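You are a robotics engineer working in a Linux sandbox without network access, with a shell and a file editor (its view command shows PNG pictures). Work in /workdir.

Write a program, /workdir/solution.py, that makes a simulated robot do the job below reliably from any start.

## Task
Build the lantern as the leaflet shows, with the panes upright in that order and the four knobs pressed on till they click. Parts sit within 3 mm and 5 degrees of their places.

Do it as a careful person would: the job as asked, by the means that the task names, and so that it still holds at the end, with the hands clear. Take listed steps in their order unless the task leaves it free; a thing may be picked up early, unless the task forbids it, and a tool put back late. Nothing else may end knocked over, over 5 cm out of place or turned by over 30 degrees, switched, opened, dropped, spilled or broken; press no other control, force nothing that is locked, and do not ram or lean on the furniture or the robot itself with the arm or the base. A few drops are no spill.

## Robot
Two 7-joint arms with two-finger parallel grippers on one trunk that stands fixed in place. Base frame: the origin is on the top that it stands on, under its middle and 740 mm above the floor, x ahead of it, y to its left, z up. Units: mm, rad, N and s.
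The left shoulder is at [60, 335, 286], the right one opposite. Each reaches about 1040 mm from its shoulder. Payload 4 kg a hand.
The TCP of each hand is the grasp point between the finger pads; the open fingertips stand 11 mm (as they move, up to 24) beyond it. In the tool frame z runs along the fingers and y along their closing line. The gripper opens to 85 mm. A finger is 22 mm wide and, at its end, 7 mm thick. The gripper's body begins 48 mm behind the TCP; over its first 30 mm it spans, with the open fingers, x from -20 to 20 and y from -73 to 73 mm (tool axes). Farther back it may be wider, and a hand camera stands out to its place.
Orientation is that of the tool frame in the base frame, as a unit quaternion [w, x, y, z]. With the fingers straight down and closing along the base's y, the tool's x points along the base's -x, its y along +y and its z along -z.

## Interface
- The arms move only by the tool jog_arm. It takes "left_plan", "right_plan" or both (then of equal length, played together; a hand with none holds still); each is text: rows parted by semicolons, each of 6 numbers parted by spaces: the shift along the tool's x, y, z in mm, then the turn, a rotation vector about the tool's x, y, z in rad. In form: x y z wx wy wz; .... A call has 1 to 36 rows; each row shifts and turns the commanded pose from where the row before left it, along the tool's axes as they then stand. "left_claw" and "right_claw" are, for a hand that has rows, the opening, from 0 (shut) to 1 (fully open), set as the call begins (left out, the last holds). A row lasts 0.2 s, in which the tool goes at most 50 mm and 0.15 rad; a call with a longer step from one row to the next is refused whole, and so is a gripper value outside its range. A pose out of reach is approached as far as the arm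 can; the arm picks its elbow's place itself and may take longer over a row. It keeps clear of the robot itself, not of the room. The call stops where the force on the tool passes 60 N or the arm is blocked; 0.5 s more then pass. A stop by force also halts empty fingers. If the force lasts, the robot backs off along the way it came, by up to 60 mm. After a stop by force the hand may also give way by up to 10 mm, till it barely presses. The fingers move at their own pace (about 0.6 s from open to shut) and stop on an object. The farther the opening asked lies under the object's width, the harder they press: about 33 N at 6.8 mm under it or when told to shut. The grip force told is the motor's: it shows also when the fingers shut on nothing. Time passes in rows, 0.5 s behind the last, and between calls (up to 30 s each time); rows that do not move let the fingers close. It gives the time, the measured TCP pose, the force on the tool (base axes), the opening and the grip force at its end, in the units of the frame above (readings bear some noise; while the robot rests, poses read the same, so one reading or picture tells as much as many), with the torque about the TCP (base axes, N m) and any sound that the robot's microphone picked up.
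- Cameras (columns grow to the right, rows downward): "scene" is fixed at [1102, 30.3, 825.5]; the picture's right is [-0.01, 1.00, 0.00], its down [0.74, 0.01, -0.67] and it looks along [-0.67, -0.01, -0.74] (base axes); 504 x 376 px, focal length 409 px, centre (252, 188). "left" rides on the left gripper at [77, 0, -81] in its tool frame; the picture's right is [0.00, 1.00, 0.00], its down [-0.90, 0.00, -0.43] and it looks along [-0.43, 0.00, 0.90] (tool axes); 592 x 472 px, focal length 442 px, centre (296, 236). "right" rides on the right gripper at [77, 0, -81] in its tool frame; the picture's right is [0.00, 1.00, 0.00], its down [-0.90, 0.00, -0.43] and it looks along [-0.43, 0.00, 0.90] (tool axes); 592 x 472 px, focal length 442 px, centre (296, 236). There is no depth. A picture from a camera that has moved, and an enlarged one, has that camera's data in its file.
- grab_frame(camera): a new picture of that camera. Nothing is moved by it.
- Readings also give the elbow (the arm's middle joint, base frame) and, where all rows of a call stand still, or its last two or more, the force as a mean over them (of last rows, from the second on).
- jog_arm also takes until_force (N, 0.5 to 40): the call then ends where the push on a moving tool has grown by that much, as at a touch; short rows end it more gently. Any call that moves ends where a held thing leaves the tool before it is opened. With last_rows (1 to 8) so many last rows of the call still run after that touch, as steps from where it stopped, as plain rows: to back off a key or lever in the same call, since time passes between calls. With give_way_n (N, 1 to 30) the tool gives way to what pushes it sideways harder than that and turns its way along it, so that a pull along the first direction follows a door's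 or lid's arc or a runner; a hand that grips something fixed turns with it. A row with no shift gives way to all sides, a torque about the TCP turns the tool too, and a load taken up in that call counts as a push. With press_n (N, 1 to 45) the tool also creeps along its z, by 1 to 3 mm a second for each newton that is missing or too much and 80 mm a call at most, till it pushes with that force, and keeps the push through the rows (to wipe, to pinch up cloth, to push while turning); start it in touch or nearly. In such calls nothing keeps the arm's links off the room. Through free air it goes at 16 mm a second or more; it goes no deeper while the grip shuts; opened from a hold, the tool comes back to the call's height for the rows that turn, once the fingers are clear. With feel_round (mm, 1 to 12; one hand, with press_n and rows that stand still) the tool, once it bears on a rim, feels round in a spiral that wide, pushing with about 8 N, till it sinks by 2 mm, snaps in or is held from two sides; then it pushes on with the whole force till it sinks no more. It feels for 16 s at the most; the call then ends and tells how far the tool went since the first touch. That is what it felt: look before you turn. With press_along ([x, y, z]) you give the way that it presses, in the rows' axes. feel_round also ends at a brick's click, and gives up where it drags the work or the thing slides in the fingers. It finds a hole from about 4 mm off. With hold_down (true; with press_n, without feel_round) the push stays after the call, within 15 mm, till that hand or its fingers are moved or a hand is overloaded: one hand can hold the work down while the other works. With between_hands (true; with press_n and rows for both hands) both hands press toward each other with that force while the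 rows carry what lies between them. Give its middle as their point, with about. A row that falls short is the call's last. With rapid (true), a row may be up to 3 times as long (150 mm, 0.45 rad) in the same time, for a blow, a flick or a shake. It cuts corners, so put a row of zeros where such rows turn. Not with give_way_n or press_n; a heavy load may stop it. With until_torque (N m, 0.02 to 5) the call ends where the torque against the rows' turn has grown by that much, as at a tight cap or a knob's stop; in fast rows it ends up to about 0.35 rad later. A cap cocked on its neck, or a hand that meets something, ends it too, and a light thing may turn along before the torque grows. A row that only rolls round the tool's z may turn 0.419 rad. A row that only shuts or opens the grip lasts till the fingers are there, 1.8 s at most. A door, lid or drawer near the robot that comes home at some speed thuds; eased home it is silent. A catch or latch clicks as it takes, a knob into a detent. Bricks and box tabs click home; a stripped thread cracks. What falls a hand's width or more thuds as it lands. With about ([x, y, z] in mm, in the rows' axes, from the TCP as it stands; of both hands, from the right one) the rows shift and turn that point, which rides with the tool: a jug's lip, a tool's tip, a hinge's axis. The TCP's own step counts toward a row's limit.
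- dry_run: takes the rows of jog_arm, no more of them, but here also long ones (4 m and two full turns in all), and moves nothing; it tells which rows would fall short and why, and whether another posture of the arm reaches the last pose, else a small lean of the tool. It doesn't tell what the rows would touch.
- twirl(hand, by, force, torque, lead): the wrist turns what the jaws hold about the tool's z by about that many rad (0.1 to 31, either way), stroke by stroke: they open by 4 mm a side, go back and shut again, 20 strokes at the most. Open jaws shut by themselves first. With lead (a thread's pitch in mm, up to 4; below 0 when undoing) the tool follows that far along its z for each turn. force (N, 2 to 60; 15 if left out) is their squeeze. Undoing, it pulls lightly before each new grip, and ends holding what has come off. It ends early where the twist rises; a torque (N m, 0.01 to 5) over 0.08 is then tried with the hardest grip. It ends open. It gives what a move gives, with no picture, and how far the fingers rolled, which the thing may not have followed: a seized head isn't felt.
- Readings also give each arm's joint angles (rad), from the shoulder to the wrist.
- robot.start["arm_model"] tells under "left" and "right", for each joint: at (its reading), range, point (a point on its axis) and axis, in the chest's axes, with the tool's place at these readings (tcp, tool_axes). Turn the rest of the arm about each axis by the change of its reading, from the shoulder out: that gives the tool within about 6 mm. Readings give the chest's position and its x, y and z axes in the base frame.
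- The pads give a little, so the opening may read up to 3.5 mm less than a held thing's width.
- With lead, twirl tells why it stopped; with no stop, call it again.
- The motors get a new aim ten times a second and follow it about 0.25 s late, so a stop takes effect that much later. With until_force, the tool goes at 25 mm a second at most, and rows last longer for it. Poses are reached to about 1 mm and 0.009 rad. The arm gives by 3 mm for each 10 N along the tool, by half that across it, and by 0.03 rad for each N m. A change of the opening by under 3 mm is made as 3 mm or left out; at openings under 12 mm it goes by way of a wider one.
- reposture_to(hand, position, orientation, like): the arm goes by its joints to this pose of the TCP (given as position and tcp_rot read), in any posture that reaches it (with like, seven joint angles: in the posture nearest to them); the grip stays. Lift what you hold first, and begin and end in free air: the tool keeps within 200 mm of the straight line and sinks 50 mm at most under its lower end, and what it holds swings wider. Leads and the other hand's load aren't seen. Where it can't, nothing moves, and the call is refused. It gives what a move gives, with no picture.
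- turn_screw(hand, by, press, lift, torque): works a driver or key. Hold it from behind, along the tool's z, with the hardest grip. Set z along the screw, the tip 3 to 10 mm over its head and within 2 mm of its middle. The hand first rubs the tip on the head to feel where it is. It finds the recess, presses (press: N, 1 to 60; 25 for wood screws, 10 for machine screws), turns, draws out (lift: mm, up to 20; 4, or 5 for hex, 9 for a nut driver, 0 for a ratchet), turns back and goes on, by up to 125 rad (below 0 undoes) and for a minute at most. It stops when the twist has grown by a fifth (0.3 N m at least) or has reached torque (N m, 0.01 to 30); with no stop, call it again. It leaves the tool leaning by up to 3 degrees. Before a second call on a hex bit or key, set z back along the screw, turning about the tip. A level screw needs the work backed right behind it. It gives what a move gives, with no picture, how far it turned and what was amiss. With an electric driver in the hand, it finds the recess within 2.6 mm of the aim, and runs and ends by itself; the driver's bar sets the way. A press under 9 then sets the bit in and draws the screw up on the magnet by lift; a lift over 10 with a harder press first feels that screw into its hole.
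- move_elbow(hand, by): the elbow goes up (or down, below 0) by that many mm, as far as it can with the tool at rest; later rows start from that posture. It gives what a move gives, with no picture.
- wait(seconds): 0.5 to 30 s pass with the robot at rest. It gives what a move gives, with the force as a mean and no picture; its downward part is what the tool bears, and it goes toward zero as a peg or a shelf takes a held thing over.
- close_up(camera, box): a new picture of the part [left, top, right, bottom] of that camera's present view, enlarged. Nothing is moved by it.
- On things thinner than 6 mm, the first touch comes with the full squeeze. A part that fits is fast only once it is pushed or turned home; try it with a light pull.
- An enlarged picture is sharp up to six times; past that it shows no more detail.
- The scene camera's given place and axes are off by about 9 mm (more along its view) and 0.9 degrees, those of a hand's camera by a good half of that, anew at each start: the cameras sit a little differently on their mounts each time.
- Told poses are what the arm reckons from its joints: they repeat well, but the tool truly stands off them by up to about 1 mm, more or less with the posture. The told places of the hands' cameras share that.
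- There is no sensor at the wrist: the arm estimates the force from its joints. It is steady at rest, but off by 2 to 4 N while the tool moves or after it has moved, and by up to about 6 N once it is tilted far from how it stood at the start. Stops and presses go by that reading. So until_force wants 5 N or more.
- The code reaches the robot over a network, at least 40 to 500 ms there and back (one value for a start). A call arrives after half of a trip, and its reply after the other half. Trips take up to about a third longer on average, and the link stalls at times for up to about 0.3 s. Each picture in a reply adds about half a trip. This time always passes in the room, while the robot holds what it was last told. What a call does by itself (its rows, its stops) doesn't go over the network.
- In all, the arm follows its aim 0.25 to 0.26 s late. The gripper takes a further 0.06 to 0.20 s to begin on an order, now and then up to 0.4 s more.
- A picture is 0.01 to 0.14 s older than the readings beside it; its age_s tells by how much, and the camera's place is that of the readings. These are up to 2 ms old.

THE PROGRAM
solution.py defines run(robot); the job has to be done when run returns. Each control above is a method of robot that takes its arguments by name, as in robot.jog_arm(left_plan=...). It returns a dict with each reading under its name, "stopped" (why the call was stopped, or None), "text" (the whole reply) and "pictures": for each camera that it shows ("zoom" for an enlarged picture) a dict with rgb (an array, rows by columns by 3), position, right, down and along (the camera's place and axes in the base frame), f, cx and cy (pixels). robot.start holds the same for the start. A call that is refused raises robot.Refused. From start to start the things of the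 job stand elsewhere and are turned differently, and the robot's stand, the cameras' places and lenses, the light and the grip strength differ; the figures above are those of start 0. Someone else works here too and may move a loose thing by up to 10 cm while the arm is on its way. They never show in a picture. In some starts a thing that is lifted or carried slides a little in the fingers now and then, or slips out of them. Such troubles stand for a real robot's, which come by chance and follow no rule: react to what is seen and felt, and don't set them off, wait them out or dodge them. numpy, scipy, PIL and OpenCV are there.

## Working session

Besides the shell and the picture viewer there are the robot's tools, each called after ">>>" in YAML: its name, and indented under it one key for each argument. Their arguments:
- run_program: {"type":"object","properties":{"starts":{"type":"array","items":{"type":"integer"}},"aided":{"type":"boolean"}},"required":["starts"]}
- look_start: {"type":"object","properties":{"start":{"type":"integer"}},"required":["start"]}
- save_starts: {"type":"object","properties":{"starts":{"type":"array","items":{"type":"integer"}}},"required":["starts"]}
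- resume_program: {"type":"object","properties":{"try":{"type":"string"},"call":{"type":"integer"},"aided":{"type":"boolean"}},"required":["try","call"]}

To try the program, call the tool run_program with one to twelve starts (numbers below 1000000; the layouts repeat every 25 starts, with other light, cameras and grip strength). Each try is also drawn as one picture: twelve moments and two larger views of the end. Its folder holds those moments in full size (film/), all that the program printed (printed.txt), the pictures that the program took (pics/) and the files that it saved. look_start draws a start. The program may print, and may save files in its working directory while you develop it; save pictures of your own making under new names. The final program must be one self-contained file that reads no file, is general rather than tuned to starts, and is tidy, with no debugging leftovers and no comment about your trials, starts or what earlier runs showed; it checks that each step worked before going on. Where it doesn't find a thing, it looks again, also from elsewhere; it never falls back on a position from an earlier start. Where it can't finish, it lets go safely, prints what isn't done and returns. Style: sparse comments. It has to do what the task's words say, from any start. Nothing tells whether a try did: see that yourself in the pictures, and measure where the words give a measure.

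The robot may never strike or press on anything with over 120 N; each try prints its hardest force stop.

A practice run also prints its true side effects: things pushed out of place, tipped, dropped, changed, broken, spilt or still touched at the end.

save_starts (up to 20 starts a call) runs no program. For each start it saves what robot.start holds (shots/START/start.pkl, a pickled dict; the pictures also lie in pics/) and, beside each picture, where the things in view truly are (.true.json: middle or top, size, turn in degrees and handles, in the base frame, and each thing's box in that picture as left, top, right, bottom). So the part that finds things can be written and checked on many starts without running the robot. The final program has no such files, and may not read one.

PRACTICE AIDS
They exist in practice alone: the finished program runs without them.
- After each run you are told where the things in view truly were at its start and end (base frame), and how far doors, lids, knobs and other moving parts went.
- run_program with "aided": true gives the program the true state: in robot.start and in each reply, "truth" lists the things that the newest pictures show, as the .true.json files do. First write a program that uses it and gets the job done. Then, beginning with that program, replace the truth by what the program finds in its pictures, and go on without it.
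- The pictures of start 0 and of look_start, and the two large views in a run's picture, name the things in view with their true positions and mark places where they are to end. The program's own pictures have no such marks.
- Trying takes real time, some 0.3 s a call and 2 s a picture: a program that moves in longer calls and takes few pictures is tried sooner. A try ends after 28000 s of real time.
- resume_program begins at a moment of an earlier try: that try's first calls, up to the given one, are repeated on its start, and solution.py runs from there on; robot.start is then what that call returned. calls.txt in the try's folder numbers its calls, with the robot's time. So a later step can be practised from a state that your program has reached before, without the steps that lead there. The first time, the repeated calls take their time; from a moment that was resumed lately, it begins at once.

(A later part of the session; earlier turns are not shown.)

```bash
cd /workdir && cat src/d_arm.py
```

```text
# ---------------------------------------------------------------- the arms

HAND_DOWN = np.diag([1.0, -1.0, -1.0])
LENS = Pose((77, 0, -81.25), turn((-0.349, -0.349, 1.5426)))
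FULL_OPEN, STANDOFF = 85.0, 50.0
UPPER_ARM, FOREARM, WRIST, NEAREST, FARTHEST = 421.0, 314.0, 310.0, 250.0, 725.0
PALM = [rod(46, -330, -72), box((40, -16, -122), (102, 16, -72)), box((30, -48, -170), (72, 48, -140))]


def fingertip(width):
    """How far the fingertips stand beyond the TCP at this opening."""
    return min(24.0, np.sqrt(57 ** 2 - (width / 2 - 5) ** 2) - 32)


def linkage(width):
    """The joints of one finger as (y, z): inner and outer pivot, elbow, outer and inner end."""
    link = np.array([width / 2 - 5, np.sqrt(57 ** 2 - (width / 2 - 5) ** 2)])
    inner, outer = np.array([12.7, -77]), np.array([30.6, -83.5])
    return inner, outer, outer + 31.8 * heading(bearing(link) - 56 * DEG)[:2], outer + link + (0, 0.1), inner + link


@lru_cache
def finger_points(width):
    tip = fingertip(width)
    pads = [(x, y, tip - z) for x in np.linspace(-11, 11, 7) for y in (0, 3.5, 7) for z in (0, 4, 9, 16, 24, 34)]
    backs = [(x, 14, tip - z) for x in (-7, 0, 7) for z in (10, 17, 25, 34)]
    side = np.array(pads + backs) + (0, width / 2, 0)
    return np.vstack([side, side * (1, -1, 1)])


@lru_cache
def hand_balls(width):
    """The hand behind its fingertips, as rows of a centre and a radius."""
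    inner, outer, elbow, knuckle, root = linkage(width)
    heel = np.array([width / 2 + 8, fingertip(width) - 40])
    links = ((inner, root, 12), (outer, elbow, 6), (elbow, knuckle, 6), (knuckle, heel, 6))
    side = [(s * x, *p, 8) for a, b, x in links for p in np.linspace(a, b, 6) for s in (-1, 1)]
    side += [(0, 16, -80, 22), (0, 6, -110, 40), (-46, 8, -108, 22), (-46, 8, -128, 22), (54, 32, -155, 22), (54, 11, -155, 22)]
    middle = [(82, 0, -93, 26), (55, 0, -110, 16)] + [(0, 0, z, 54) for z in range(-150, -320, -32)]
    return np.vstack([side, np.array(side) * (1, -1, 1, 1), middle])


def finger_solids(width):
    tip, half = fingertip(width), width / 2
    parts = (((-12, half - 0.7, tip - 39), (12, half + 8, tip + 1)), ((-9, half, tip - 45), (9, half + 17, tip)),
             ((-21, half - 1, -80), (21, half + 38, tip - 35)))
    return [box(np.multiply(a, (1, s, 1)), np.multiply(b, (1, s, 1))) for a, b in parts for s in (-1, 1)]


def dots(points, radius=0.0):
    return np.c_[points, np.full(len(points), radius)]


def gaps(points, solids, within=80.0):
    """How far each point is from the table and the solids; exact up to within."""
    out = points[:, 2].copy()
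    low, high = points.min(0, initial=1e4), points.max(0, initial=-1e4)
    squares = np.einsum('ij,ij->i', points, points)
    for solid in solids:
        centre, reach = solid.pose.p, norm(solid.half) + within
        if norm(centre - centre.clip(low, high)) < reach:
            near = np.flatnonzero(squares - points @ (2 * centre) < reach ** 2 - centre @ centre)
            out[near] = np.minimum(out[near], solid.distance(points[near]))
    return out


def clearance(balls, poses, solids):
    """The least gap between the solids and the balls (rows of a centre and a radius) in each pose."""
    points = poses @ balls[:, :3]
    return (gaps(points.reshape(-1, 3), solids, balls[:, 3].max() + 30).reshape(points.shape[:-1]) - balls[:, 3]).min(-1)


def lean_cost(height):
    """What it costs to point the tool so that its z has this vertical part."""
    lean = np.arccos(np.clip(-height, -1, 1)) / DEG
    return np.where(lean < 66, (lean / 35) ** 2 + (np.maximum(lean - 46, 0) / 8) ** 2, np.inf)


class Chain:
    """One arm's kinematics."""

    def __init__(self, model, chest):
        self.zero, self.limits = np.array(model['at']), np.array(model['range']).T
        self.points = chest @ model['point']
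        self.axes = unit(np.array(model['axis']) @ chest.R.T)
        self.tool = chest @ Pose(model['tcp'], np.array(model['tool_axes']).T)
        self.sense = np.sign(self.axes[0, 2])
        self.foot = flat(self.points[0])
        self.shoulder = self.foot + Z * self.points[1, 2]

    def forward(self, q):
        R, p = np.eye(3), np.zeros(3)
        points, axes = np.empty((7, 3)), np.empty((7, 3))
        for k, angle in enumerate(q - self.zero):
            points[k], axes[k] = R @ self.points[k] + p, R @ self.axes[k]
            R = turn(axes[k] * angle) @ R
            p = points[k] - R @ self.points[k]
        return Pose(p, R) @ self.tool, points, axes

    def solve(self, q, goal):
        """The nearest joint angles that reach the goal, or None."""
        low, high = self.limits[0] + 0.03, self.limits[1] - 0.03
        for _ in range(25):
            tool, points, axes = self.forward(q)
            miss = np.r_[(goal.p - tool.p) / 300, rotvec(goal.R @ tool.R.T)]
            if norm(miss) < 0.002:
                return q
            slopes = np.r_[np.cross(axes, tool.p - points).T / 300, axes.T]
            for _ in range(2):
                step = slopes.T @ np.linalg.solve(slopes @ slopes.T + 1e-4 * np.eye(6), miss)
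                slopes = slopes * ~(((q <= low) & (step < 0)) | ((q >= high) & (step > 0)))
            q = np.clip(q + step * min(1, 0.3 / max(abs(step).max(), 1e-9)), low, high)
        return None

    def polar(self, pose):
        """The wrist's distance and bearing from the arm's foot; the tool's height, lean (two parts) and spin."""
        out = pose.p - WRIST * pose.z - self.foot
        R = turn(-Z * bearing(out)) @ pose.R
        lean = swing(-Z, R[:, 2])
        return np.r_[norm(out[:2]), bearing(out), pose.p[2], rotvec(lean)[:2], bearing(lean.T @ R[:, 0])]

    def from_polar(self, c):
        R = turn(Z * c[1]) @ turn((c[3], c[4], 0)) @ turn(Z * c[5]) @ HAND_DOWN
        return Pose(self.foot + c[0] * heading(c[1]) + WRIST * flat(R[:, 2]) + Z * c[2], R)

    def raised(self, c, height, inward=0.0, aside=0.0):
        """The polar pose at another height, drawn in at least as far as the arm's reach demands."""
        rise = height + WRIST * np.cos(norm(c[3:5])) - self.shoulder[2]
        reach = np.sqrt(max((FARTHEST - 15) ** 2 - rise ** 2, NEAREST ** 2))
        return np.r_[min(c[0] - inward, reach), c[1] + aside / c[0], height, c[3:]]

    def sketch(self, tools):
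        """With the elbow up: the wrist's distance from the shoulder, its bend and rough joint angles."""
        wrist = tools.p - WRIST * tools.z - self.shoulder
        stretch, out = norm(wrist, axis=-1), unit(flat(wrist))
        d = np.clip(stretch, NEAREST, FARTHEST)
        elbow = np.arccos((d * d - UPPER_ARM ** 2 - FOREARM ** 2) / (2 * UPPER_ARM * FOREARM))
        shoulder = np.arccos(wrist[..., 2] / stretch) - np.arcsin(FOREARM * np.sin(elbow) / d)
        ahead, up = (tools.z * out).sum(-1), tools.z[..., 2]
        bend = np.arccos(np.clip(ahead * np.sin(shoulder + elbow) + up * np.cos(shoulder + elbow), -1, 1))
        spin = wrap(bearing(tools.x * (1 - tools.z[..., 2:]) + tools.z * tools.x[..., 2:]) - bearing(out))
        pitch = wrap(np.arctan2(ahead, up) - shoulder - elbow)
        return stretch, bend, np.stack([self.sense * bearing(out), shoulder, 0 * d, elbow, 0 * d, pitch, self.sense * spin], -1)

    def effort(self, tools):
        """What it costs the arm to take each pose; infinite where it can't."""
        stretch, bend, q = self.sketch(tools)
        strains = (stretch - 685) / 15, (290 - stretch) / 20, (bend - 1.6) * 8, -q[..., 5] * 2, (abs(q[..., 0]) - 1.6) * 4
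        cost = lean_cost(tools.z[..., 2]) + (q[..., 6] / 2.4) ** 2 + (tools.y[..., 2] / 0.4) ** 2 + np.maximum(strains, 0).sum(0)
        return np.where((stretch > NEAREST) & (stretch < FARTHEST) & (bend < 1.95), cost, np.inf)

    def reaches(self, tool, solids):
        q = self.posture(tool) if self.effort(tool) < np.inf else None
        return q is not None and self.leeway(q, solids) > 0

    def posture(self, tool):
        """Joint angles with the elbow up that reach the pose with some room to spare, or None."""
        stretch, _, rough = self.sketch(tool)
        q = self.solve(rough.clip(*self.limits), tool) if NEAREST < stretch < FARTHEST else None
        return q if q is not None and abs(q - rough).max() < 1.3 else None

    def balls(self, q, sway=0.0):
        """The links as balls, which are larger by sway at the elbow."""
        joints = np.c_[self.forward(q)[1][[2, 3, 5]], 52 + sway * np.array([0.5, 1, 0])]
        return np.vstack([np.linspace(joints[0], joints[1], 5), np.linspace(joints[1], joints[2], 7)])

    def leeway(self, q, solids):
        return clearance(self.balls(q, 70), Pose(), solids) - 12


class Arm:
    def __init__(self, robot, name):
        start = robot.start
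        self.robot, self.name, self.camera = robot, name, Camera(robot, name)
        self.chain = Chain(start['arm_model'][name], Pose(start['chest position'], np.array(start['chest axes']).T))
        self.offsets = [(self.camera.sight.told @ LENS.inv()).p - start[name + '_position']]
        self.load = self.grip = None  # the thing held, and its pose in the tool's frame
        self.dropped = None
        self.calibrated = False
        self.clicks = 0  # catches heard to take, less those heard to let go
        self.drifts = [np.zeros(3)]  # how far the tool lately stood off its aim
        self.read(start)
        self.aim = self.tool

    def read(self, reply):
        """Takes over a reply's readings, with the tool's place in the same terms as its camera's."""
        w, x, y, z = reply[self.name + '_tcp_rot']
        self.reply = reply
        self.told = np.array(reply[self.name + '_position'])
        self.place(Pose(self.told + np.median(self.offsets[-9:], axis=0), Rotation.from_quat([x, y, z, w]).as_matrix()))
        self.width, self.squeezing = reply[self.name + '_width'], reply[self.name + '_finger_force'] > 0.8
        self.joints = np.array(reply[self.name + '_joint angles'])
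        heard = ' '.join(text for text in reply.get('text', '').splitlines() if text.startswith('heard'))
        self.clicks += heard.count('snap') + heard.count('click') - heard.count('pop')

    def place(self, tool):
        self.tool = tool
        if self.load:
            self.load.pose = tool @ self.grip

    def plan_text(self, poses):
        steps = [a.inv() @ b for a, b in zip([self.aim] + poses, poses)]
        return '; '.join(' '.join(f'{v:.6f}' for v in np.r_[s.p, Rotation.from_matrix(s.R).as_rotvec()]) for s in steps)

    def jog(self, poses, width=None, **options):
        """Sends the tool through the poses, one a row. Gives why it was stopped, or None."""
        start, stopped = self.aim, None
        if width is not None:
            options[self.name + '_claw'] = float(np.clip(width / FULL_OPEN, 0, 1))
        while poses and not stopped:
            rows, poses = poses[:36], poses[36:]
            self.read(self.robot.jog_arm(**{self.name + '_plan': self.plan_text(rows)}, **options))
            stopped = self.reply['stopped']
            self.aim = min([self.aim] + rows, key=lambda row: apart(row, self.tool)) if stopped else rows[-1]
        if 'the measured one' in str(stopped):
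            self.aim = self.tool
        self.track(start, stopped or 'press_n' in options)
        if self.load and (self.width < 1.2 or 'left the tool' in str(stopped)):
            raise self.loss()
        return stopped

    def loss(self):
        self.dropped, self.load = self.load, None
        return Trouble(f'the {self.dropped.shape.name} slipped out of the fingers')

    def track(self, start, forced):
        """Keeps the reckoned aim in step with the robot's own."""
        moved_far = norm(start.p - self.aim.p) > 45 or twist_between(start, self.aim) > 0.02
        if forced or moved_far or norm(self.tool.p - self.aim.p) > 3:
            share = 1 if twist_between(self.aim, self.tool) > 0.025 else 0 if forced else 0.25
            self.aim = Pose(self.tool.p, self.aim.toward(self.tool, share).R)
            self.drifts = []
        self.drifts.append(self.tool.p - self.aim.p)

    def aiming(self, goal):
        """The aim that brings the tool to a goal close by."""
        return Pose(goal.p - np.mean(self.drifts[-4:], axis=0), goal.R @ self.tool.R.T @ self.aim.R)

    def hold(self, thing, grip):
        self.load, self.grip = thing, grip
        self.place(self.tool)

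    def release(self, width):
        self.load = None
        self.set_width(width)

    def way(self, goal, step, start=None):
        start = start or self.aim
        count = int(max(norm(goal.p - start.p) / step, norm(rotvec(goal.R @ start.R.T)) / min(0.14, step / 100))) + 1
        return [start.toward(goal, (k + 1) / count) for k in range(count)]

    def glide(self, goal, step=15.0, rest=1, **options):
        return self.jog(self.way(goal, step) + [goal] * rest, **options)

    def set_width(self, width):
        self.jog([self.aim] * 4, width)

    def close_on(self, width, gently):
        """Shuts the fingers on a thing this wide; gently, they go only just under its width."""
        for target in (width - 1.4, width - 2.2, width - 3.2, width - 4.2) if gently else (0,):
            if gently:
                self.set_width(width + 5)
            self.set_width(target)
            if self.squeezing:
                break

    def allows(self, poses):
        poses = [poses[k] for k in np.unique(np.linspace(len(poses) - 1, 0, min(len(poses), 36)).astype(int))]
        try:
            return 'fall short' not in self.robot.dry_run(**{self.name + '_plan': self.plan_text(poses)})['text']
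        except self.robot.Refused:
            return False

    def bulk(self, width=None):
        width = self.width if width is None else width
        parts = [hand_balls(width), dots(finger_points(width)[::5], 3)]
        if self.load:
            parts.append(dots(self.grip @ np.vstack([self.load.shape.corners, self.load.shape.inside[:60]]), 1))
        return np.vstack(parts)

    def routes(self, goal):
        """Ways to the goal that swing round the arm's foot: the direct one, arches of growing height, then detours."""
        a, b = self.chain.polar(self.aim), self.chain.polar(goal)
        wound = self.chain.sense * self.joints[6]
        a[5] = wound + wrap(a[5] - wound)
        ends = [np.r_[b[:5], spin] for spin in b[5] + np.array([0, -2, 2]) * np.pi if abs(spin) < 3.9]
        ends.sort(key=lambda end: abs(end[5] - a[5]) + 2 * abs(end[5]))
        top = max(a[2], b[2])
        arches = [[(share, top + lift), (1 - share, top + lift)] for lift in (0, 30, 60, 100, 150, 210) for share in (0, 0.2)]
        detours = rng.uniform([(0, a[2], -50, -80), (0.2, top, -50, 0), (1, b[2], -50, -80)],
                              [(0, a[2] + 250, 50, 80), (0.8, 520, 250, 0), (1, b[2] + 250, 50, 80)], (30, 3, 4))
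        for end, bends in itertools.chain(itertools.product(ends, [[]] + arches), itertools.product(ends, detours)):
            stops = [a] + [self.chain.raised(a + share * (end - a), *where) for share, *where in bends] + [end]
            path = []
            for c, d in zip(stops, stops[1:]):
                change = d - c
                length = norm(change[:3] * (1, max(c[0], d[0]), 1))
                angle = np.hypot(change[1] + change[5], norm(change[3:5]))
                for s in np.linspace(c, d, int(max(length / 32, angle / 0.13)) + 2)[1:]:
                    path += self.way(self.chain.from_polar(s), 45, path[-1] if path else None)
            yield path

    def follows(self, path, solids):
        q = self.joints
        least = min(0, self.chain.leeway(q, solids) - 10)
        for pose in path:
            q = self.chain.solve(q, pose)
            if q is None or self.chain.leeway(q, solids) < least:
                return False
        return True

    def travel(self, goal, solids, width=None, margin=25.0):
        """Goes to the goal by a way that keeps clear of the solids."""
        bulk = self.bulk() if width is None else np.vstack([self.bulk(), self.bulk(width)])
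        ends = clearance(bulk, stack([self.aim, goal]), solids)
        refusals = 0
        for path in self.routes(goal):
            dense = [a.toward(b, s) for a, b in zip([self.aim] + path, path) for s in (0.5, 1)]
            away = np.array([[norm(pose.p - end.p) for end in (self.aim, goal)] for pose in dense])
            needed = np.minimum(margin, (ends - 1.5 + 0.12 * np.maximum(away - 30, 0)).min(1))
            if refusals < 4 and (clearance(bulk, stack(dense), solids) > needed).all() and self.follows(path, solids):
                if self.allows(path):
                    eased = [dense[0]] + path[:-1] + [dense[-2], goal, goal]
                    stopped = self.jog(eased, width)
                    if stopped or apart(self.tool, goal) > 12:
                        raise Trouble(f'the {self.name} arm did not arrive ({stopped})')
                    return True
                refusals += 1
        return False

    def reposture(self, goal):
        x, y, z, w = Rotation.from_matrix(goal.R).as_quat()
        self.read(self.robot.reposture_to(hand=self.name, position=goal.p.tolist(), orientation=[w, x, y, z],
                                          like=self.chain.posture(goal).tolist()))
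        self.aim = self.tool

    def solids(self, tool=None):
        """The arm as it stands, or as it would stand with its tool there."""
        joints = self.chain.posture(tool) if tool else self.joints
        links = [ball(radius, centre) for *centre, radius in self.chain.balls(joints)]
        return [s.at(tool or self.tool) for s in finger_solids(self.width) + PALM] + links

    def sight(self, tool):
        """The view that the camera would have with the tool there; it holds no fresh picture."""
        self.camera.sight.told = tool @ LENS
        return self.camera.sight

    def look(self, points=None, border=12.0):
        self.sight(self.tool)
        view = self.camera.shoot(points, border)
        self.place(view.told @ LENS.inv())
        self.offsets.append(self.tool.p - self.told)
        view.blockers = [s.at(self.tool).grown(0 if self.calibrated else 6) for s in finger_solids(self.width)]
        return view
```

```bash
cd /workdir && cat src/e_bench.py src/f_plan.py
```

```text
# ---------------------------------------------------------------- finding things

def rests(shape):
    """The ways in which a loose part may lie on the mat or on a board."""
    turns = [turn(X * lean * DEG) for lean in ((0,) if shape is FRAME else (0, 0, 45, 90, 90, 140))]
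    return [Pose(Z * (floor - (shape.hull @ R[2]).min()), R) for R in turns for floor in (0, 9, 16)]


def look_alikes(shape):
    """The poses, in its own frame, for which a part is easily mistaken."""
    if shape is POST:
        turns = [q.R @ turn(X * flip) for q in QUARTERS for flip in (0, np.pi)]
    elif shape is KNOB:
        turns = [swing(Z, np.array(axis)) for axis in itertools.product((0, 1, -1), repeat=3) if any(axis)]
    elif shape.name == 'lantern':
        turns = [q.R for q in QUARTERS]
    elif shape in PANES:
        turns = [tilted(angle).R for angle in (0, 90, 180, 270)]
    else:
        turns = [np.eye(3)] + [turn(X * np.pi)] * (shape is TEALIGHT)
    core = Z * shape.inside[:, 2].mean()
    return [Pose(core - R @ core, R) for R in turns]


def headroom(thing, others):
    """How far the thing floats over what could bear it, or below 0 how far it is sunk in; a tenon doesn't count."""
    hull = thing.shape.hull
    return gaps(thing.pose @ hull[hull[:, 2] >= 0], others).min()


def likeliest(guesses, views, others):
    """Fits each guess to the views, the better ones again. Gives the best and the share of its edges that match."""
    def improve(guess, scale):
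        twists, reach = (loose(2, 220 / guess.shape.radius), 5) if guess.shape in STEPS else (level(5, 2, 1), 12)
        share = fit([guess], views, twists * scale, reach * scale, others)
        unborne = np.clip(abs(headroom(guess, others)) - 3, 0, 8)
        grooves = grooved(guess, views, others) if guess.shape is POST else 0
        motif = upright_motif(guess, views, others) if guess.shape in MARKS else 0
        return share + 0.5 * filled(guess, views, others) + grooves + 0.3 * motif - 0.03 * unborne, share, guess

    if not guesses:
        return None, 0.0
    for scale, keep in ((1, 8), (0.7, 4), (0.45, 2), (0.3, 1)):
        results = sorted((improve(guess, scale) for guess in guesses), key=lambda result: -result[0])[:keep]
        guesses = [guess for _, _, guess in results]
    return guesses[0], results[0][1]


def identify(guesses, views, others):
    """As likeliest, but it also tries the poses that look like the best one."""
    best, share = likeliest(guesses, views, others)
    for _ in range(3):
        rivals = [Thing(best.shape, best.pose @ change) for change in look_alikes(best.shape)]
        for rival in rivals * (best.shape in (KNOB, TEALIGHT)):
            rival.pose = rival.pose.shifted(-Z * np.clip(headroom(rival, others), -10, 10))
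        before = share
        best, share = likeliest([best] + rivals, views, others)
        if 0.6 < share < before + 0.04:
            break
    return best, share


class Bench:
    """What is known of the table, and the looking that keeps it true."""

    def __init__(self, robot):
        self.arms = [Arm(robot, 'right'), Arm(robot, 'left')]
        self.scene = Camera(robot, 'scene')
        self.things, self.built, self.boards = [], [], []
        self.table = ConvexHull(np.vstack([mat_points(self.scene.sight)] + [arm.chain.foot for arm in self.arms])[:, :2]).equations
        self.unknown = 280.0  # how high things may stand that have not been found yet

    def trunk(self):
        return [rod(47, 0, 340, *arm.chain.foot[:2]) for arm in self.arms] + [rod(55, 0, 120), rod(36, 0, 700)]

    def others(self, *things):
        return solids_of([t for t in self.things if t not in things])

    def obstacles(self, *things):
        idle = [s for arm in self.arms if arm is not self.arm for s in arm.solids()]
        roof = [box((0, -700, -1), (1200, 700, self.unknown))]
        return self.others(self.arm.load, *things) + self.trunk() + idle + roof

    def overview(self, points=None, border=15.0):
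        view = self.scene.shoot(points, border)
        view.blockers = [s for arm in self.arms for s in arm.solids()]
        return view

    def home(self, arm):
        return arm.chain.from_polar([450, 0.5 * np.sign(arm.chain.foot[1]), 400, 0, 0, 0])

    def rise(self, arm):
        high = arm.chain.from_polar(arm.chain.raised(arm.chain.polar(arm.tool), 400))
        arm.glide(arm.aim.shifted(Z * 30), 30, 0)
        arm.glide(high, 40, 0)

    def unfold(self):
        for arm in self.arms:
            self.rise(arm)
        for arm in self.arms[::-1]:
            arm.reposture(self.home(arm))

    def straighten(self, tolerance):
        """Where the joints have wandered from the plain posture, goes home and takes that again. Tells whether it did."""
        arm = self.arm
        if abs(arm.joints - arm.chain.sketch(arm.tool)[2])[:6].max() < tolerance:
            return False
        if not arm.travel(self.home(arm), self.obstacles()):
            self.rise(arm)
        arm.reposture(self.home(arm))
        return True

    def travel(self, goal, width=None):
        def arrives():
            return self.arm.travel(goal, self.obstacles(), width)

        return arrives() or (self.straighten(0.6) and arrives())

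    def go(self, goal, width=None):
        if not self.travel(goal, width):
            raise Trouble(f'the {self.arm.name} arm found no free way')

    def use(self, arm):
        if arm is not self.arm:
            self.go(self.home(self.arm))
            self.arm = arm
        if not arm.calibrated:
            self.calibrate()

    def turn_to(self, point):
        """Takes the right arm, unless the point is far from it and much nearer to the left one."""
        right, left = (norm(flat(point) - arm.chain.foot) for arm in self.arms)
        self.use(self.arms[int(right > max(left, 700) + 90)])

    def vantage(self, point, distance, spin=0, lean=0, aside=0.0):
        """The tool's pose from which its camera sees the point, a little aside of the picture's middle."""
        R = turn(Z * bearing(point - self.arm.chain.foot)) @ turn(Y * lean * DEG) @ turn(Z * spin * DEG) @ HAND_DOWN
        return Pose(point - R @ (LENS @ (distance * unit(np.array([aside, -0.12, 1])))), R)

    def can_stand(self, tool):
        solids = self.obstacles()
        return clearance(self.arm.bulk(FULL_OPEN), tool, solids) > 25 and self.arm.chain.reaches(tool, solids)

    def view_from(self, tools, points=None, border=25.0):
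        """A picture from the first of the tool's poses that the arm can take, in a list; else an empty list."""
        for tool in itertools.islice(filter(self.can_stand, tools), 5):
            if self.travel(tool, None if self.arm.load else FULL_OPEN):
                return [self.arm.look(points, border)]
        return []

    def views_of(self, thing, count, border=25.0):
        """Pictures of the thing from different sides, with as little as possible in the way."""
        arm, views, centre = self.arm, [], thing.centre
        points = thing.pose @ thing.shape.inside[:30]
        near = [s for s in self.others(thing) + self.trunk() if s.distance(centre[None])[0] < 150]
        distance = 130 + 1.7 * (thing.shape.radius + border)
        choices = []
        for farther, *angles in itertools.product((1, 1.25, 1.6), (0, -50, 50, -100, 100, 180), (0, -20, 20, -40), (0, -0.36, 0.36)):
            tool = self.vantage(centre, distance * farther, *angles)
            sight = arm.sight(tool)
            covered = hidden(points, sight.pose.p, near + [s.at(tool) for s in finger_solids(FULL_OPEN)]).mean()
            edge_on = max(0, 1 - np.linalg.svd(np.cross(points - points.mean(0), unit(centre - sight.pose.p)))[1][1] / 50)
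            unseen = covered + edge_on - sight.shows(thing.corners, 15).mean()
            choices.append((3 * farther + 6 * unseen + 0.3 * arm.chain.effort(tool), tool))

        def cost(choice):
            own, tool = choice
            alike = sum(max(0, 1 - between(tool @ LENS.p - centre, v.pose.p - centre) / (38 * DEG)) for v in views)
            return own + 6 * alike + twist_between(tool, arm.aim) + norm(tool.p - arm.aim.p) / 1000

        for _ in range(count):
            views += self.view_from([tool for _, tool in sorted(choices, key=cost)], thing.corners, border)
        return views

    def vacant(self, points, *things):
        """Whether a thing not yet accounted for could have its middle at these points."""
        taken = self.others(*things, *self.boards) + self.trunk()
        beyond = (points[:, :2] @ self.table[:, :2].T + self.table[:, 2]).max(1)
        return (gaps(points + Z * 0.1, taken, 5) > 1) & (points[:, 0] > -60) & (beyond < 30)

    def inspect(self, thing, ways=None, border=25.0):
        """Looks closely where the thing is thought to be and settles its pose. Tells whether it is there."""
        shape, core, others = thing.shape, thing.pose @ thing.shape.inside.mean(0), self.others(thing)
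        count = 1 if not self.arm.calibrated else 3 if shape in (KNOB, POST) else 2
        self.views = views = self.views_of(thing, count, border)
        if not views:
            return False
        guesses = copies([thing]) + propose(shape, views, ways or rests(shape), keep=2, tumble=0 if ways else 1.5, allowed=lambda p: (
            norm(p - core, axis=1) < border + 0.5 * shape.radius) & self.vacant(p, thing))
        if self.arm.calibrated:
            best, share = identify(guesses, views, others)
        else:
            (best,), share = max((locate([guess], views[0], others) for guess in guesses), key=lambda result: result[1])
        if share < (0.52 if shape in (KNOB, BASE) else 0.4) or filled(best, views, others) < 0.35:
            return False
        if shape in (TEALIGHT, KNOB) and best.lean < 7 * DEG:
            displace([best], Pose(best.centre, swing(best.pose.z, Z)) @ Pose(-best.centre))
        if shape in PANES:
            best.pose = best.pose.shifted(-Z * np.clip(headroom(best, solids_of(self.boards)), -2, 0) * (best.lean > 30 * DEG))
            best.pose = best.pose @ UPENDED if best.lean > 165 * DEG else best.pose
        thing.pose = best.pose if self.arm.calibrated else standing(flat(best.pose.p), bearing(best.pose.x))
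        return True

    def glance(self, point):
        return self.view_from(self.vantage(point, far, 0, lean) for far in (480, 580, 400) for lean in (0, -20, -40))

    def glances(self, near):
        """Fresh pictures, first round the given places and then of the whole table."""
        for point in near:
            yield self.views_of(Thing(KNOB, Pose(flat(point) + Z * 16)), 2, 160)
        yield [self.overview()]
        for reach, angle in ((200, 0), (200, 70), (450, 55), (450, 25), (450, -5), (750, 5), (750, 25), (750, 45)):
            yield self.glance(self.arm.chain.foot + reach * heading(-angle * DEG * np.sign(self.arm.chain.foot[1])))

    def sightings(self, shape, views, keep, ways=None):
        known = [s.grown(2) for s in self.others(*self.boards) + self.trunk()]
        return propose(shape, [v.without(known) for v in views], ways or rests(shape), self.vacant, keep)

    def find(self, shape, views=(), near=(), ways=None):
        """Finds a thing of this shape that is not accounted for yet."""
        for pictures in itertools.chain([list(views)], self.glances(near)):
            for thing in self.sightings(shape, pictures, 2, ways):
                if self.inspect(thing, ways, 40):
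                    self.things.append(thing)
                    return thing
        raise Trouble(f'no {shape.name} was found')

    def relocate(self):
        """Finds the lantern again after it was moved."""
        base, unknown = self.built[0], self.unknown
        shape = assembly('lantern', 'brown', copies(self.built, base.pose.inv()))
        self.things = [t for t in self.things if t not in self.built]
        self.unknown = max(unknown, shape.corners[:, 2].max())
        try:
            found = self.find(shape, [self.overview(base.corners, 150)], [base.centre], [Pose()])
            self.things.remove(found)
            displace(self.built, found.pose @ base.pose.inv())
        finally:
            self.things += self.built
            self.unknown = unknown

    def calibrate(self):
        """Measures the hand camera's mount on the lantern."""
        arm, base = self.arm, self.built[0]
        corners = np.vstack([t.corners for t in self.built])
        middle, close = flat(base.centre) + Z * corners[:, 2].mean(), 235 + corners[:, 2].max()
        views = []
        for spin, aside, farther in ((0, -0.36, 120), (0, 0.36, 120), (110, 0, 0), (40, -0.2, 0), (-40, 0.2, 0), (-110, 0, 0)):
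            ways = itertools.product((0, -15, -30, -45), (0, 50, 100, 150))
            views += self.view_from((self.vantage(middle, close + farther + more, spin, lean, aside) for lean, more in ways), corners)
        for _ in range(2):
            misses = calibrate(arm.camera, self.built, views, self.others(*self.built))
        if misses is None or len(misses) < 5 or misses.max() > 0.9:
            arm.camera.mount = Pose()
            self.relocate()
            raise Trouble(f'the {arm.name} camera could not be measured')
        arm.calibrated = True

    def add_rack(self, shape, picture):
        rack = self.find(shape, [picture], ways=[Pose()])
        rack.shape = POST_BOARD if shape is POST_RACK else PANE_BOARD
        self.boards.append(rack)
        return rack.pose

    def add_leaflet(self, views):
        """Finds the leaflet on its stand, which faces the work."""
        self.things = [t for t in self.things if t.shape is not LEAFLET]
        guesses = [likeliest([t], views, [])[0] for t in self.sightings(LEAFLET, views, 8, [LEAFLET_REST])
                   if flat(self.built[0].centre - t.centre) @ t.pose.z > 0 and filled(t, views) > 0.42]
        if not guesses:
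            raise Trouble('no leaflet was found')
        self.things.append(max(guesses, key=lambda t: likeness(LEAFLET, t.pose, views) + filled(t, views)))
        return self.things[-1]

    def survey(self):
        self.things, self.built, self.boards, self.unknown = [], [], [], 280.0
        self.picture = picture = self.overview()
        base = self.find(BASE, [picture], ways=[Pose()])
        self.built.append(base)
        align(picture, [base], 0, 1.2)
        leaflet = self.add_leaflet([picture])
        above = self.glance(leaflet.centre)
        self.add_leaflet([picture] + above)
        self.unknown = 125.0
        self.calibrate()
        align(picture, [base], 0, 0.6)
        self.add_leaflet([picture] + above)

        pose = self.add_rack(PANE_RACK, picture)
        orders = [[Thing(shape, pose @ slot) for shape, slot in zip(PANES, slots)] for slots in itertools.permutations(SLOTS)]
        self.things += max(orders, key=lambda panes: sum(filled(t, self.views) for t in panes))
        self.things += self.sightings(FRAME, self.views + [picture], 1)
        pose = self.add_rack(POST_RACK, picture)
        self.things += [Thing(POST, pose @ hole) for hole in HOLES]
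        align(picture, self.things, 4, 0.2)
        self.things += self.sightings(TEALIGHT, self.views + [picture], 1)
        self.things += self.sightings(KNOB, self.views, 4)
        self.unknown = 0.0


# ---------------------------------------------------------------- planning a grasp

Grasp = namedtuple('Grasp', 'hand width exact')  # hand: the tool in the part's frame
Choice = namedtuple('Choice', 'cost pose opening')


def symmetries(shape):
    return spins({TEALIGHT: 36, KNOB: 36, POST: 1, FRAME: 4}.get(shape, 2))


def pinches(sites, width, depths, most_tilt, exact=True, asides=(0, -2.5, 2.5, -5, 5, -7, 7)):
    """Ways to close along the y of each (cost, site), with the fingertips so deep beyond it: costs and a batch of grasps."""
    tips = [(0.5 * rank + 0.12 * abs(aside), Pose((aside, 0, depth - fingertip(width))))
            for rank, depth in enumerate(depths) for aside in asides]
    turns = [tilted(180 + tilt) for tilt in np.arange(-most_tilt, most_tilt + 1, 7.5)]
    costs, hands = priced([(cost + more, site @ tilt @ tip) for cost, site in sites for tilt in turns for more, tip in tips])
    return costs, Grasp(hands, width, exact)


def by_edges(grasp):
    return grasp.width > 60


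def priced(options):
    return np.array([cost for cost, _ in options], float), stack([pose for _, pose in options])


@lru_cache
def grasps(shape):
    if shape is TEALIGHT:
        return [pinches([(0, Pose(Z * 11))], 37, (8, 5), 180)]
    if shape is KNOB:
        return [pinches([(0, Pose(Z * 13))], 19.4, (9, 6, 4), 180), pinches([(8, Pose(Z * 11))], 23, (7, 4), 60, False)]
    if shape is POST:
        sites = [(cost, Pose(Z * height) @ q) for cost, height in ((0, 84), (0.3, 60), (2, 35), (3, 12)) for q in QUARTERS]
        return [pinches(sites, 16, (18, 10, 6, 3.5), 150)]
    if shape is FRAME:
        return [pinches([(0, Pose((0, 44, 5)) @ half) for half in spins(2)], 24, (3.3, 1.8, 0.2, -1.3), 45)]
    faces = [(0, Pose(Z * 88)), (3, Pose((27, 0, 88))), (3, Pose((-27, 0, 88)))]
    edges = [(cost, Pose(Z * height) @ QUARTERS[1]) for cost, height in ((6, 89), (5, 50), (7, 70), (7, 30), (8, 12))]
    return [pinches(faces, 3, (20, 14, 8), 90), pinches(edges, 75, (-1.5,), 150, asides=(-11, 11))]


def room(tool, openings, solids):
    """The least gap round the fingers as they come to the pose, or 0 where the hand can't go."""
    poses = stack([tool, tool.shifted(-20 * tool.z), tool.shifted(-STANDOFF * tool.z), tool.shifted(30 * Z)])
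    gap = clearance(dots(np.vstack([finger_points(width) for width in openings])), poses, solids).min()
    return gap if gap > 1.2 and clearance(np.vstack([hand_balls(width) for width in openings]), poses, solids).min() > 3 else 0


class Planner:
    """Chooses the arm, the grasp and the place for one part."""

    def __init__(self, part, solids, failures):
        self.part, self.failures = part, failures
        self.solids = solids  # for each arm, what it has to keep clear of

    def screen(self, arm, tools, width, bound=np.inf):
        """A lower limit to the cost of each pose of the tool; infinite where it is over the bound or plainly blocked."""
        costs = arm.chain.effort(tools) + sum(6 * np.maximum(1 - apart(tools, failed) / 80, 0) for failed in self.failures)
        costs[costs >= bound] = np.inf
        tips = dots([(11 * x, (width / 2 + y) * side, fingertip(width + 7)) for x, side in CORNERS for y in (3.5, 10.5)])
        for balls in (tips, hand_balls(width + 7)[::-3]):
            left = np.isfinite(costs)
            costs[left] += np.where(clearance(balls, tools[left], self.solids[arm]) > 1.2, 0, np.inf)
        return costs

    def reaches(self, arm, tool):
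        return all(arm.chain.reaches(tool.shifted(by), self.solids[arm]) for by in (0, -STANDOFF * tool.z, STANDOFF * Z))

    def cheapest(self, arm, grasp, costs, poses, bound=np.inf):
        """The cheapest of the part's poses in which the arm can hold it so, with room to open the fingers."""
        tools = poses @ grasp.hand
        costs = costs + self.screen(arm, tools, grasp.width, bound - costs)
        best = Choice(bound, None, None)
        for k, (extra, spare) in itertools.product(np.argsort(costs)[:40], ((0, 14), (1.5, 7))):
            opening = min(grasp.width + spare, FULL_OPEN)
            gap = costs[k] + extra < best.cost and room(tools[k], (grasp.width, opening), self.solids[arm])
            cost = costs[k] + extra + 0.3 * max(0, 3 - gap)
            if gap and cost < best.cost and self.reaches(arm, tools[k]):
                best = Choice(cost, poses[k], opening)
        return best

    def options(self, arms, places_for):
        """Each arm and grasp that may do, with a lower limit to what taking and placing the part costs."""
        shape = self.part.shape
        alike = symmetries(shape) + [UPENDED @ same for same in symmetries(shape) if shape in PANES and shape not in MARKS]
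        for own, kind in grasps(shape):
            hands, width, exact = kind
            picks = (self.part.pose if exact else Pose(self.part.centre - shape.centre)) @ stack(alike)
            costs, places = places_for(kind)
            placing = (costs + lean_cost(hands.z @ places.R[:, 2].T)).min(1)
            unhindered = clearance(hand_balls(width)[::-2], Pose(Z * 999) @ hands, solids_of([Thing(shape, Pose(Z * 999))])) > 2
            for extra, arm in arms:
                taking = self.screen(arm, picks[None] @ hands[:, None], width).min(1)
                for k in np.flatnonzero(np.isfinite(taking + placing) & unhindered):
                    yield extra + own[k], taking[k], placing[k], arm, Grasp(hands[k], width, exact), picks, (costs, places)

    def grasp(self, arms, places_for):
        """Over the (cost, arm) choices, the best arm and grasp, the tool's pose and the opening to take the part with."""
        best, bound = None, np.inf
        for own, taking, placing, arm, grasp, picks, places in sorted(self.options(arms, places_for), key=lambda o: sum(o[:3])):
            if own + taking + placing >= bound:
                break
            pick = self.cheapest(arm, grasp, 0, picks, bound - own - placing)
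            place = pick.pose and self.cheapest(arm, grasp, *places, bound - own - pick.cost)
            if place and place.pose:
                best, bound = (arm, grasp, pick.pose @ grasp.hand, pick.opening), own + pick.cost + place.cost - 0.2
        if best is None:
            raise Trouble(f'the {self.part.shape.name} lies where no hand can take it')
        return best
```

```bash
cd /workdir && cat src/g_build.py
```

```text
# ---------------------------------------------------------------- building

SLACK = 2.0  # how far over its rest a part may be let go
SLIDE = 34.0  # a pane that is held by its edges slides the rest of the way down its grooves
# The leans (degrees) at which a round part may be set down for a new grasp, each with the cost of the work then left.
LEANS = {TEALIGHT: {0: 5, 15: 6, 30: 8, 45: 11, 135: 24}, KNOB: {0: 5, 15: 9, 60: 15, 85: 13, 150: 28}}


def sink(shape):
    """How far the part goes down into or onto what holds it."""
    return {TEALIGHT: RECESS, POST: TENON, FRAME: PIN - BODY, KNOB: PIN - BODY - FRAME_THICK}.get(shape, BODY)


def likeliest_hole(misses, sight):
    """Where a hole lies from where it was seen along the line of sight, given where a part has met its rim."""
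    if not misses:
        return np.zeros(3)
    guesses = rng.normal(0, 0.55, (800, 3)) + np.outer(rng.normal(0, 1.4, 800), sight)
    weights = np.exp(-(guesses[:, 2] - np.clip(np.median(misses, axis=0)[2], -2, 2)) ** 2 / 2)
    for miss in misses:
        weights *= 1 - 0.85 * np.exp(-(norm(flat(guesses - miss), axis=1) / 0.7) ** 4)
    return flat(guesses[((norm(flat(guesses[:, None] - guesses), axis=2) < 0.6) @ weights).argmax()])


class Builder(Bench):
    def __init__(self, robot):
        super().__init__(robot)
        self.mishaps = (Trouble, robot.Refused)
        self.grasp = None
        self.failures, self.last_seen, self.spots = [], [], []

    def mounted(self, shape, seat):
        """The part of the lantern that sits in this seat, or None."""
        return next((t for t in self.built if t.shape is shape and norm(t.pose.p - (self.built[0].pose @ seat).p) < 15), None)

    def seats(self, shape):
        """The poses in which a part of this shape would be where it belongs."""
        base = self.built[0].pose
        pins = [post and post.pose @ (Z * BODY) for post in (self.mounted(POST, seat) for seat in POST_SEATS)]
        if shape is TEALIGHT:
            seats = [base @ TEALIGHT_SEAT]
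        elif shape is POST:
            seats = [base @ seat for seat in POST_SEATS if not self.mounted(POST, seat)]
        elif shape is FRAME:
            seats = [Pose(np.mean(pins, axis=0), base.R)]
        elif shape is KNOB:
            seats = [Pose(pin + Z * FRAME_THICK, base.R) for pin, seat in zip(pins, KNOB_SEATS) if not self.mounted(KNOB, seat)]
        else:
            first = [k for k, seat in enumerate(PANE_SEATS) if self.mounted(PANES[0], seat)]
            sides = [(k + PANES.index(shape)) % 4 for k in first or range(4)]
            seats = [standing((pins[k] + pins[k - 3]) / 2 - Z * BODY, bearing(pins[k - 3] - pins[k])) for k in sides]
        return [seat @ same for seat in seats for same in symmetries(shape)]

    def sits(self, part):
        """Whether the part is in its seat; a knob need not be pressed home yet."""
        for seat in self.seats(part.shape):
            miss = part.centre - seat @ part.shape.centre
            twist = part.lean if part.shape in (TEALIGHT, KNOB) else twist_between(seat, part.pose)
            high, askew = (5.5, 10) if part.shape is KNOB else (2, 4.5)
            if norm(flat(miss)) < 2.2 and -2.5 < miss[2] < high and twist < askew * DEG:
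                return True
        return False

    def free_spots(self, part):
        """Places on the mat with room round them, the roomiest first."""
        grid = np.array([(x, y, 0.0) for x in range(200, 900, 20) for y in range(-500, 600, 20)])
        patch = np.vstack([ring(radius, 0)[::4, :3] for radius in (10, 30, 55)])
        grid = grid[coverage(grid[:, None] + patch, 'mat', [self.picture]) > 0.9]
        space = np.min([s.distance(grid + Z * height) for s in self.others(part) + self.trunk() for height in (10, 150)], axis=0)
        away = norm(grid - self.built[0].centre, axis=1)
        spots = []
        for k in np.argsort(0.15 * away - np.minimum(space, 90)):
            if space[k] > 45 and all(norm(grid[k] - spot) > 70 for spot in spots):
                spots.append(grid[k])
        return spots[:3]

    def stands(self, part):
        """The poses in which a post would stand in a free hole of its board."""
        poses = [self.boards[1].pose @ hole @ q for hole in HOLES for q in QUARTERS if part.shape is POST]
        return [pose for pose in poses if self.vacant(pose.p[None] + Z * 40, part)[0]]

    def places(self, part, grasp):
        """Where the part may be brought, with the costs: its seats, or stopovers that allow a better grasp."""
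        shape = part.shape
        leans = LEANS.get(shape, {0: 5})
        if shape is POST:
            rests = [(14, tilted(90) @ q) for q in QUARTERS]
        elif shape in PANES:
            rests = [(25, tilted(90) @ q) for q in QUARTERS[1::2]]
        elif grasp.exact:
            rests = [(cost, tilted(angle)) for lean, cost in leans.items() for angle in {lean, -lean}]
        else:
            rests = [(np.interp(part.lean / DEG, list(leans), list(leans.values())), Pose())]
        options = []
        for (cost, rest), (rank, spot), yaw in itertools.product(rests, enumerate(self.spots), spins(12)):
            pose = Pose(spot + Z * (SLACK - (shape.hull @ rest.R[2]).min())) @ yaw @ rest
            options.append((cost + rank + 3 * pose.z @ unit(spot - self.arms[0].chain.foot), pose))
        options += [(8, pose) for pose in self.stands(part) if apart(pose, part.pose) > 20]
        lift = SLACK if shape is KNOB else SLIDE * by_edges(grasp)
        return priced(options + [(0, seat.shifted(Z * lift)) for seat in self.seats(shape) if grasp.exact])

    def choose(self, shape):
        """A loose part of this shape, freshly seen."""
        def crowding(thing):
            return thing.lean - norm(flat(thing.centre) - self.arms[0].chain.foot) / 500

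        for part in sorted((t for t in self.things if t.shape is shape and t not in self.built), key=crowding):
            self.turn_to(part.centre)
            if self.inspect(part):
                return part
            self.forget(part)
        return self.find(shape, near=self.last_seen[::-1][:2])

    def forget(self, part):
        self.things.remove(part)
        self.last_seen.append(part.centre)

    def planner(self, part):
        fixed = self.others(part) + self.trunk()
        solids = {arm: fixed + idle.solids(self.home(idle)) for arm, idle in zip(self.arms, self.arms[::-1])}
        return Planner(part, solids, self.failures)

    def take(self, part):
        name, seen, self.spots = part.shape.name, part.pose, self.free_spots(part)
        arms = [(0 if arm is self.arm else 2 if arm.calibrated else 5, arm) for arm in self.arms]
        arm, grasp, goal, opening = self.planner(part).grasp(arms, lambda grasp: self.places(part, grasp))
        self.failures.append(goal)
        self.use(arm)
        self.go(goal.shifted(-STANDOFF * goal.z), opening)
        if fit([part], [arm.look(part.corners)], level(1.2, 0.5), 3.5, self.others(part)) < 0.4:
            self.failures.pop()
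            raise Trouble(f'the {name} is no longer where it was seen')
        goal = part.pose @ seen.inv() @ goal
        arm.glide(arm.aiming(goal.shifted(-(STANDOFF - 12) * goal.z)), 6)
        if not arm.allows([arm.aiming(goal)]) or (arm.glide(arm.aiming(goal), 4, until_force=8) and apart(arm.tool, goal) > 3):
            raise Trouble(f'the fingers did not get round the {name}')
        if by_edges(grasp):
            growth = (fingertip(grasp.width) - fingertip(opening)) * goal.z  # the fingers lengthen as they shut
            arm.glide(arm.aiming(goal.shifted(growth - Z * 4)), 0.8, until_force=6)
            arm.glide(arm.aim.shifted(-0.7 * growth), 2)
        arm.close_on(grasp.width, gently=grasp.width > 30)
        if not arm.squeezing or not (-3.5 < arm.width - grasp.width < 2 if grasp.exact else arm.width > 15):
            arm.set_width(opening)
            raise Trouble(f'the fingers did not close well on the {name}')
        slide = (goal.p - arm.tool.p) @ goal.R * (1, 0, 1)
        arm.hold(part, grasp.hand.inv().shifted(slide))
        self.grasp = grasp
        if arm.glide(arm.aim.shifted(Z * 30), 5, until_force=20):
            arm.release(opening)
            raise Trouble(f'the {name} is stuck')
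        self.failures.pop()

    def watch(self, part, ground):
        """Views of the part and of what it goes into, from the hand and from the front."""
        arm, others = self.arm, self.others(*ground)
        points = np.vstack([part.centre, *(t.corners for t in ground or [part])])
        near = arm.look(points)
        if not ground:
            return [near]
        fit(ground, [near], level(2, 1, 0.1), 6, others)
        if fit(ground, [near], level(0.5, 0.3, 0.3), 1.5, others) < 0.4:
            self.back_off()
            if ground is self.built:
                self.relocate()
            raise Trouble(f'the {ground[0].shape.name} was not where it had been seen')
        far = self.overview(np.vstack([points, part.corners]), 6)
        return [near, far] if align(far, ground, 0, 0.1, others) else [near]

    def gauge(self, views):
        """Measures how the held part sits in the fingers."""
        arm = self.arm
        part, axes, pivot = arm.load, arm.tool.R.T, arm.tool @ (Z * 12)
        firm = freedom(axes * [[0.7], [0.4], [0.7]], axes * 0.6 * DEG)
        results = []
        for doubt in (0, 1, 2.5):
            trial = copies([part])
            if doubt:
                fit(trial, views, firm * np.c_[[4 * doubt, 1, 5 * doubt, 1, 6 * doubt, 1]], 8 * doubt, self.others(part), pivot)
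            fit(trial, views, firm, 2.5, self.others(part), pivot)
            results.append((fit(trial, views, firm / 2, 1.2, self.others(part), pivot) - 0.015 * doubt, trial[0].pose))
        share, pose = max(results, key=lambda result: result[0])
        if share < 0.35:
            raise Trouble(f'the {part.shape.name} is not seen in the fingers') if arm.squeezing else arm.loss()
        arm.hold(part, arm.tool.inv() @ pose)
        hand = arm.grip.inv()
        if apart(hand, self.grasp.hand) > 9:
            self.grasp = self.grasp._replace(hand=hand)
        return share

    def put(self, part):
        """Brings the held part to its seat if the grasp allows, else to a stopover. Tells whether it sits in its seat."""
        arm, shape, grasp = self.arm, part.shape, self.grasp
        _, target, opening = self.planner(part).cheapest(arm, grasp, *self.places(part, grasp))
        if target is None:
            self.set_down()
            raise Trouble(f'there is no place for the {shape.name}')
        mounting, racking = (any(norm(flat(target.p - pose.p)) < 1 for pose in poses)
                             for poses in (self.seats(shape), self.stands(part)))
        ground = self.built if mounting else self.boards[1:] if racking else []
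        top = max([t.corners[:, 2].max() for t in ground], default=0)
        goal = target @ grasp.hand
        self.failures.append(goal)
        self.go(goal.shifted(Z * (top + 28 - (target @ shape.hull)[:, 2].min())))
        if not arm.allows([goal, goal.shifted(-STANDOFF * goal.z)]):
            raise Trouble(f'the {arm.name} arm does not reach the place for the {shape.name}')
        self.insert(part, target, ground)
        arm.release(opening)
        arm.glide(arm.aim.shifted(-STANDOFF * arm.aim.z), 10, 2)
        if not mounting:
            return False
        part.pose = part.pose.shifted(-Z * SLIDE * by_edges(grasp))
        views = self.watch(part, ground)
        fit([part], views, loose(0.8, 0.7), 3, self.others(part))
        return fit([part], views, loose(0.4, 0.5), 1.5, self.others(part)) > 0.4 and self.sits(part)

    def insert(self, part, target, ground):
        """Guides the held part by sight and touch into its place in the ground, or with no ground onto the mat."""
        grasp, misses = self.grasp, []
        depth = sink(part.shape) - SLIDE * by_edges(grasp) if ground else 0
        for _ in range(14):
            anchor = ground[0].pose if ground else Pose()
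            views = self.watch(part, ground)
            if grasp.exact:
                self.gauge(views)
            if self.grasp is not grasp:
                raise Trouble(f'the {part.shape.name} has shifted in the fingers')
            if ground:
                target = ground[0].pose @ anchor.inv() @ target
            if ground is self.built:
                self.follow_posts(views)
                target = min(self.seats(part.shape), key=lambda seat: apart(seat, target)).shifted(Z * SLIDE * by_edges(grasp))
            hole = target.shifted(likeliest_hole(misses, unit(part.pose.p - views[0].pose.p)))
            if self.line_up(part, hole, depth, 3 if misses else 1.5) or not ground:
                rim = self.lower(part, hole, depth)
                if rim is None:
                    return
                misses.append(rim - target.p - Z * depth)
        raise Trouble(f'the {part.shape.name} does not go in')

    def follow_posts(self, views):
        """Until the frame is on, the posts have a little play."""
        for post in (t for t in self.built if t.shape is POST and not self.mounted(FRAME, FRAME_SEAT)):
            trial = copies([post])
            twists = freedom([X * 0.3, Y * 0.3], np.diag([0.2, 0.2, 1]) * DEG)
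            if fit(trial, views, twists, 1.5, self.others(post), post.pose.p) > 0.5:
                post.pose = trial[0].pose

    def line_up(self, part, target, depth, tolerance):
        """Brings the part just over its place. Tells whether it was nearly there already."""
        arm = self.arm
        over = target.shifted(Z * (depth + 5))
        twist = swing(part.pose.z, target.z) if part.shape in (TEALIGHT, KNOB) else target.R @ part.pose.R.T
        askew = norm(rotvec(twist)) > (0.5 if part.shape in PANES else 1.0) * DEG
        if not askew and norm(flat(over.p - part.pose.p)) < tolerance and abs(over.p - part.pose.p)[2] < 3:
            return True
        goal = arm.aiming(Pose(over.p, twist @ part.pose.R if askew else part.pose.R) @ arm.grip.inv())
        above = goal.shifted(Z * max(arm.aim.p[2] - goal.p[2], 3))
        if arm.jog(arm.way(above, 4) + arm.way(goal, 4, above) + [goal] * 2, until_force=8):
            arm.glide(arm.aim.shifted(Z * 10), 4, 2)
        return False

    def lower(self, part, target, depth):
        """Lowers the part till it bears. If that is short of its place, lifts it again and gives where it bore."""
        arm = self.arm
        goal = arm.aiming(arm.tool.shifted(target.p - part.pose.p))
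        heights = np.r_[depth + 7, np.arange(depth + 7, depth - 5, -1.3), np.arange(depth - 5, 7, -9), np.arange(min(7, depth - 5), -4, -1)]
        arm.jog([goal.shifted(Z * height) for height in heights if height > -3.5], until_force=7)
        rim = part.pose.p
        short = rim[2] - target.p[2]
        if short < (6.5 if not depth else 5 if part.shape is KNOB else min(depth - 1.8, 4)):
            return None
        arm.glide(arm.aim.shifted(Z * (depth + 6 - min(short, depth))), 4, 2)
        return rim

    def press(self, knob):
        """Presses a knob down its pin with the shut fingertips, till it clicks."""
        self.turn_to(knob.centre)
        arm = self.arm

        def touching(R, gap):
            return Pose(knob.pose @ (Z * KNOB_HEIGHT) - R @ Z * fingertip(0) + Z * gap, R)

        reach, angle = arm.chain.polar(knob.pose)[:2]
        turns = [arm.chain.from_polar([reach, angle, 0, 0, -lean * DEG, 0]).R for lean in (0, 10, 20, 30)]
        R = next((R for R in turns if self.can_stand(touching(R, 30))), turns[-1])
        self.go(touching(R, 30), 0)
        self.watch(knob, self.built)
        if not arm.glide(arm.aiming(touching(R, -12)), 2.5, until_force=7):
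            raise Trouble('a knob was not felt on its pin')
        for force in (25, 35, 45):
            arm.jog([arm.aim] * 6, press_n=force, press_along=(-Z @ arm.tool.R).tolist())
            if self.all_clicked():
                break
        arm.glide(arm.aim.shifted(Z * 50), 10, 2)
        knob.pose = standing(flat(knob.pose.p) + Z * (self.built[0].pose @ KNOB_SEATS[0]).p[2])
        trial = copies([knob])
        share = fit(trial, self.watch(knob, self.built), loose(1, 1), 3, self.others(knob))
        if not self.all_clicked() and (share < 0.5 or trial[0].centre[2] > knob.centre[2] + 1):
            raise Trouble('a knob does not click')

    def all_clicked(self):
        return sum(arm.clicks for arm in self.arms) >= sum(t.shape is KNOB for t in self.built)

    def set_down(self):
        """Lays what the hand holds on a free spot of the mat, however it is held."""
        arm = self.arm
        tools = (Pose(spot + Z * 170, self.vantage(spot, 0, spin, lean).R)
                 for lean in (0, -25) for spin in (0, 90, -90) for spot in self.spots)
        if not any(self.can_stand(tool) and self.travel(tool) for tool in tools):
            raise Trouble(f'there is no room to lay the {arm.load.shape.name} down')
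        arm.glide(arm.aim.shifted(Z * (20 - arm.aim.p[2])), 5, 0, until_force=7)
        arm.release(arm.width + 15)

    def back_off(self):
        arm = self.arm
        if arm.dropped:
            self.forget(arm.dropped)
            arm.dropped = None
        way = Z if arm.load else -arm.tool.z
        for _ in range(5):
            if clearance(arm.bulk(), arm.tool, self.others(arm.load)) > 15:
                break
            if arm.glide(arm.aim.shifted(way * 30), 5, until_force=20):
                break

    def persist(self, step, tries):
        for _ in range(tries):
            try:
                self.back_off()
                return step()
            except self.mishaps as mishap:
                why = str(mishap)
        raise Trouble(why)

    def mount(self, shape):
        def attempt():
            part = self.arm.load
            if part is None:
                self.straighten(1.4)
                part = self.choose(shape)
                if self.sits(part):
                    return part
                self.take(part)
            if not self.put(part):
                raise Trouble(f'the {shape.name} does not sit in its place')
            return part

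        self.failures, self.last_seen = [], []
        self.built.append(self.persist(attempt, 14))

    def build(self):
        for shape in STEPS[len(self.built) - 1:]:
            self.mount(shape)
            for knob in [t for t in self.built[::-1] if t.shape is KNOB]:
                if not self.all_clicked():
                    self.persist(lambda: self.press(knob), 3)

    def leave(self):
        if self.arm.load:
            self.set_down()
            self.back_off()
        self.go(self.home(self.arm))


def run(robot):
    builder = Builder(robot)
    try:
        builder.unfold()
        builder.persist(builder.survey, 4)
        builder.build()
        print('The lantern is built.')
    except builder.mishaps as mishap:
        left = [shape.name for shape in STEPS[max(len(builder.built) - 1, 0):]]
        print(f'Not done: {mishap}. Still to be mounted: {", ".join(left) or "nothing"}.')
    try:
        builder.persist(builder.leave, 3)
    except Trouble as trouble:
        print(f'The arm was not parked: {trouble}.')
```

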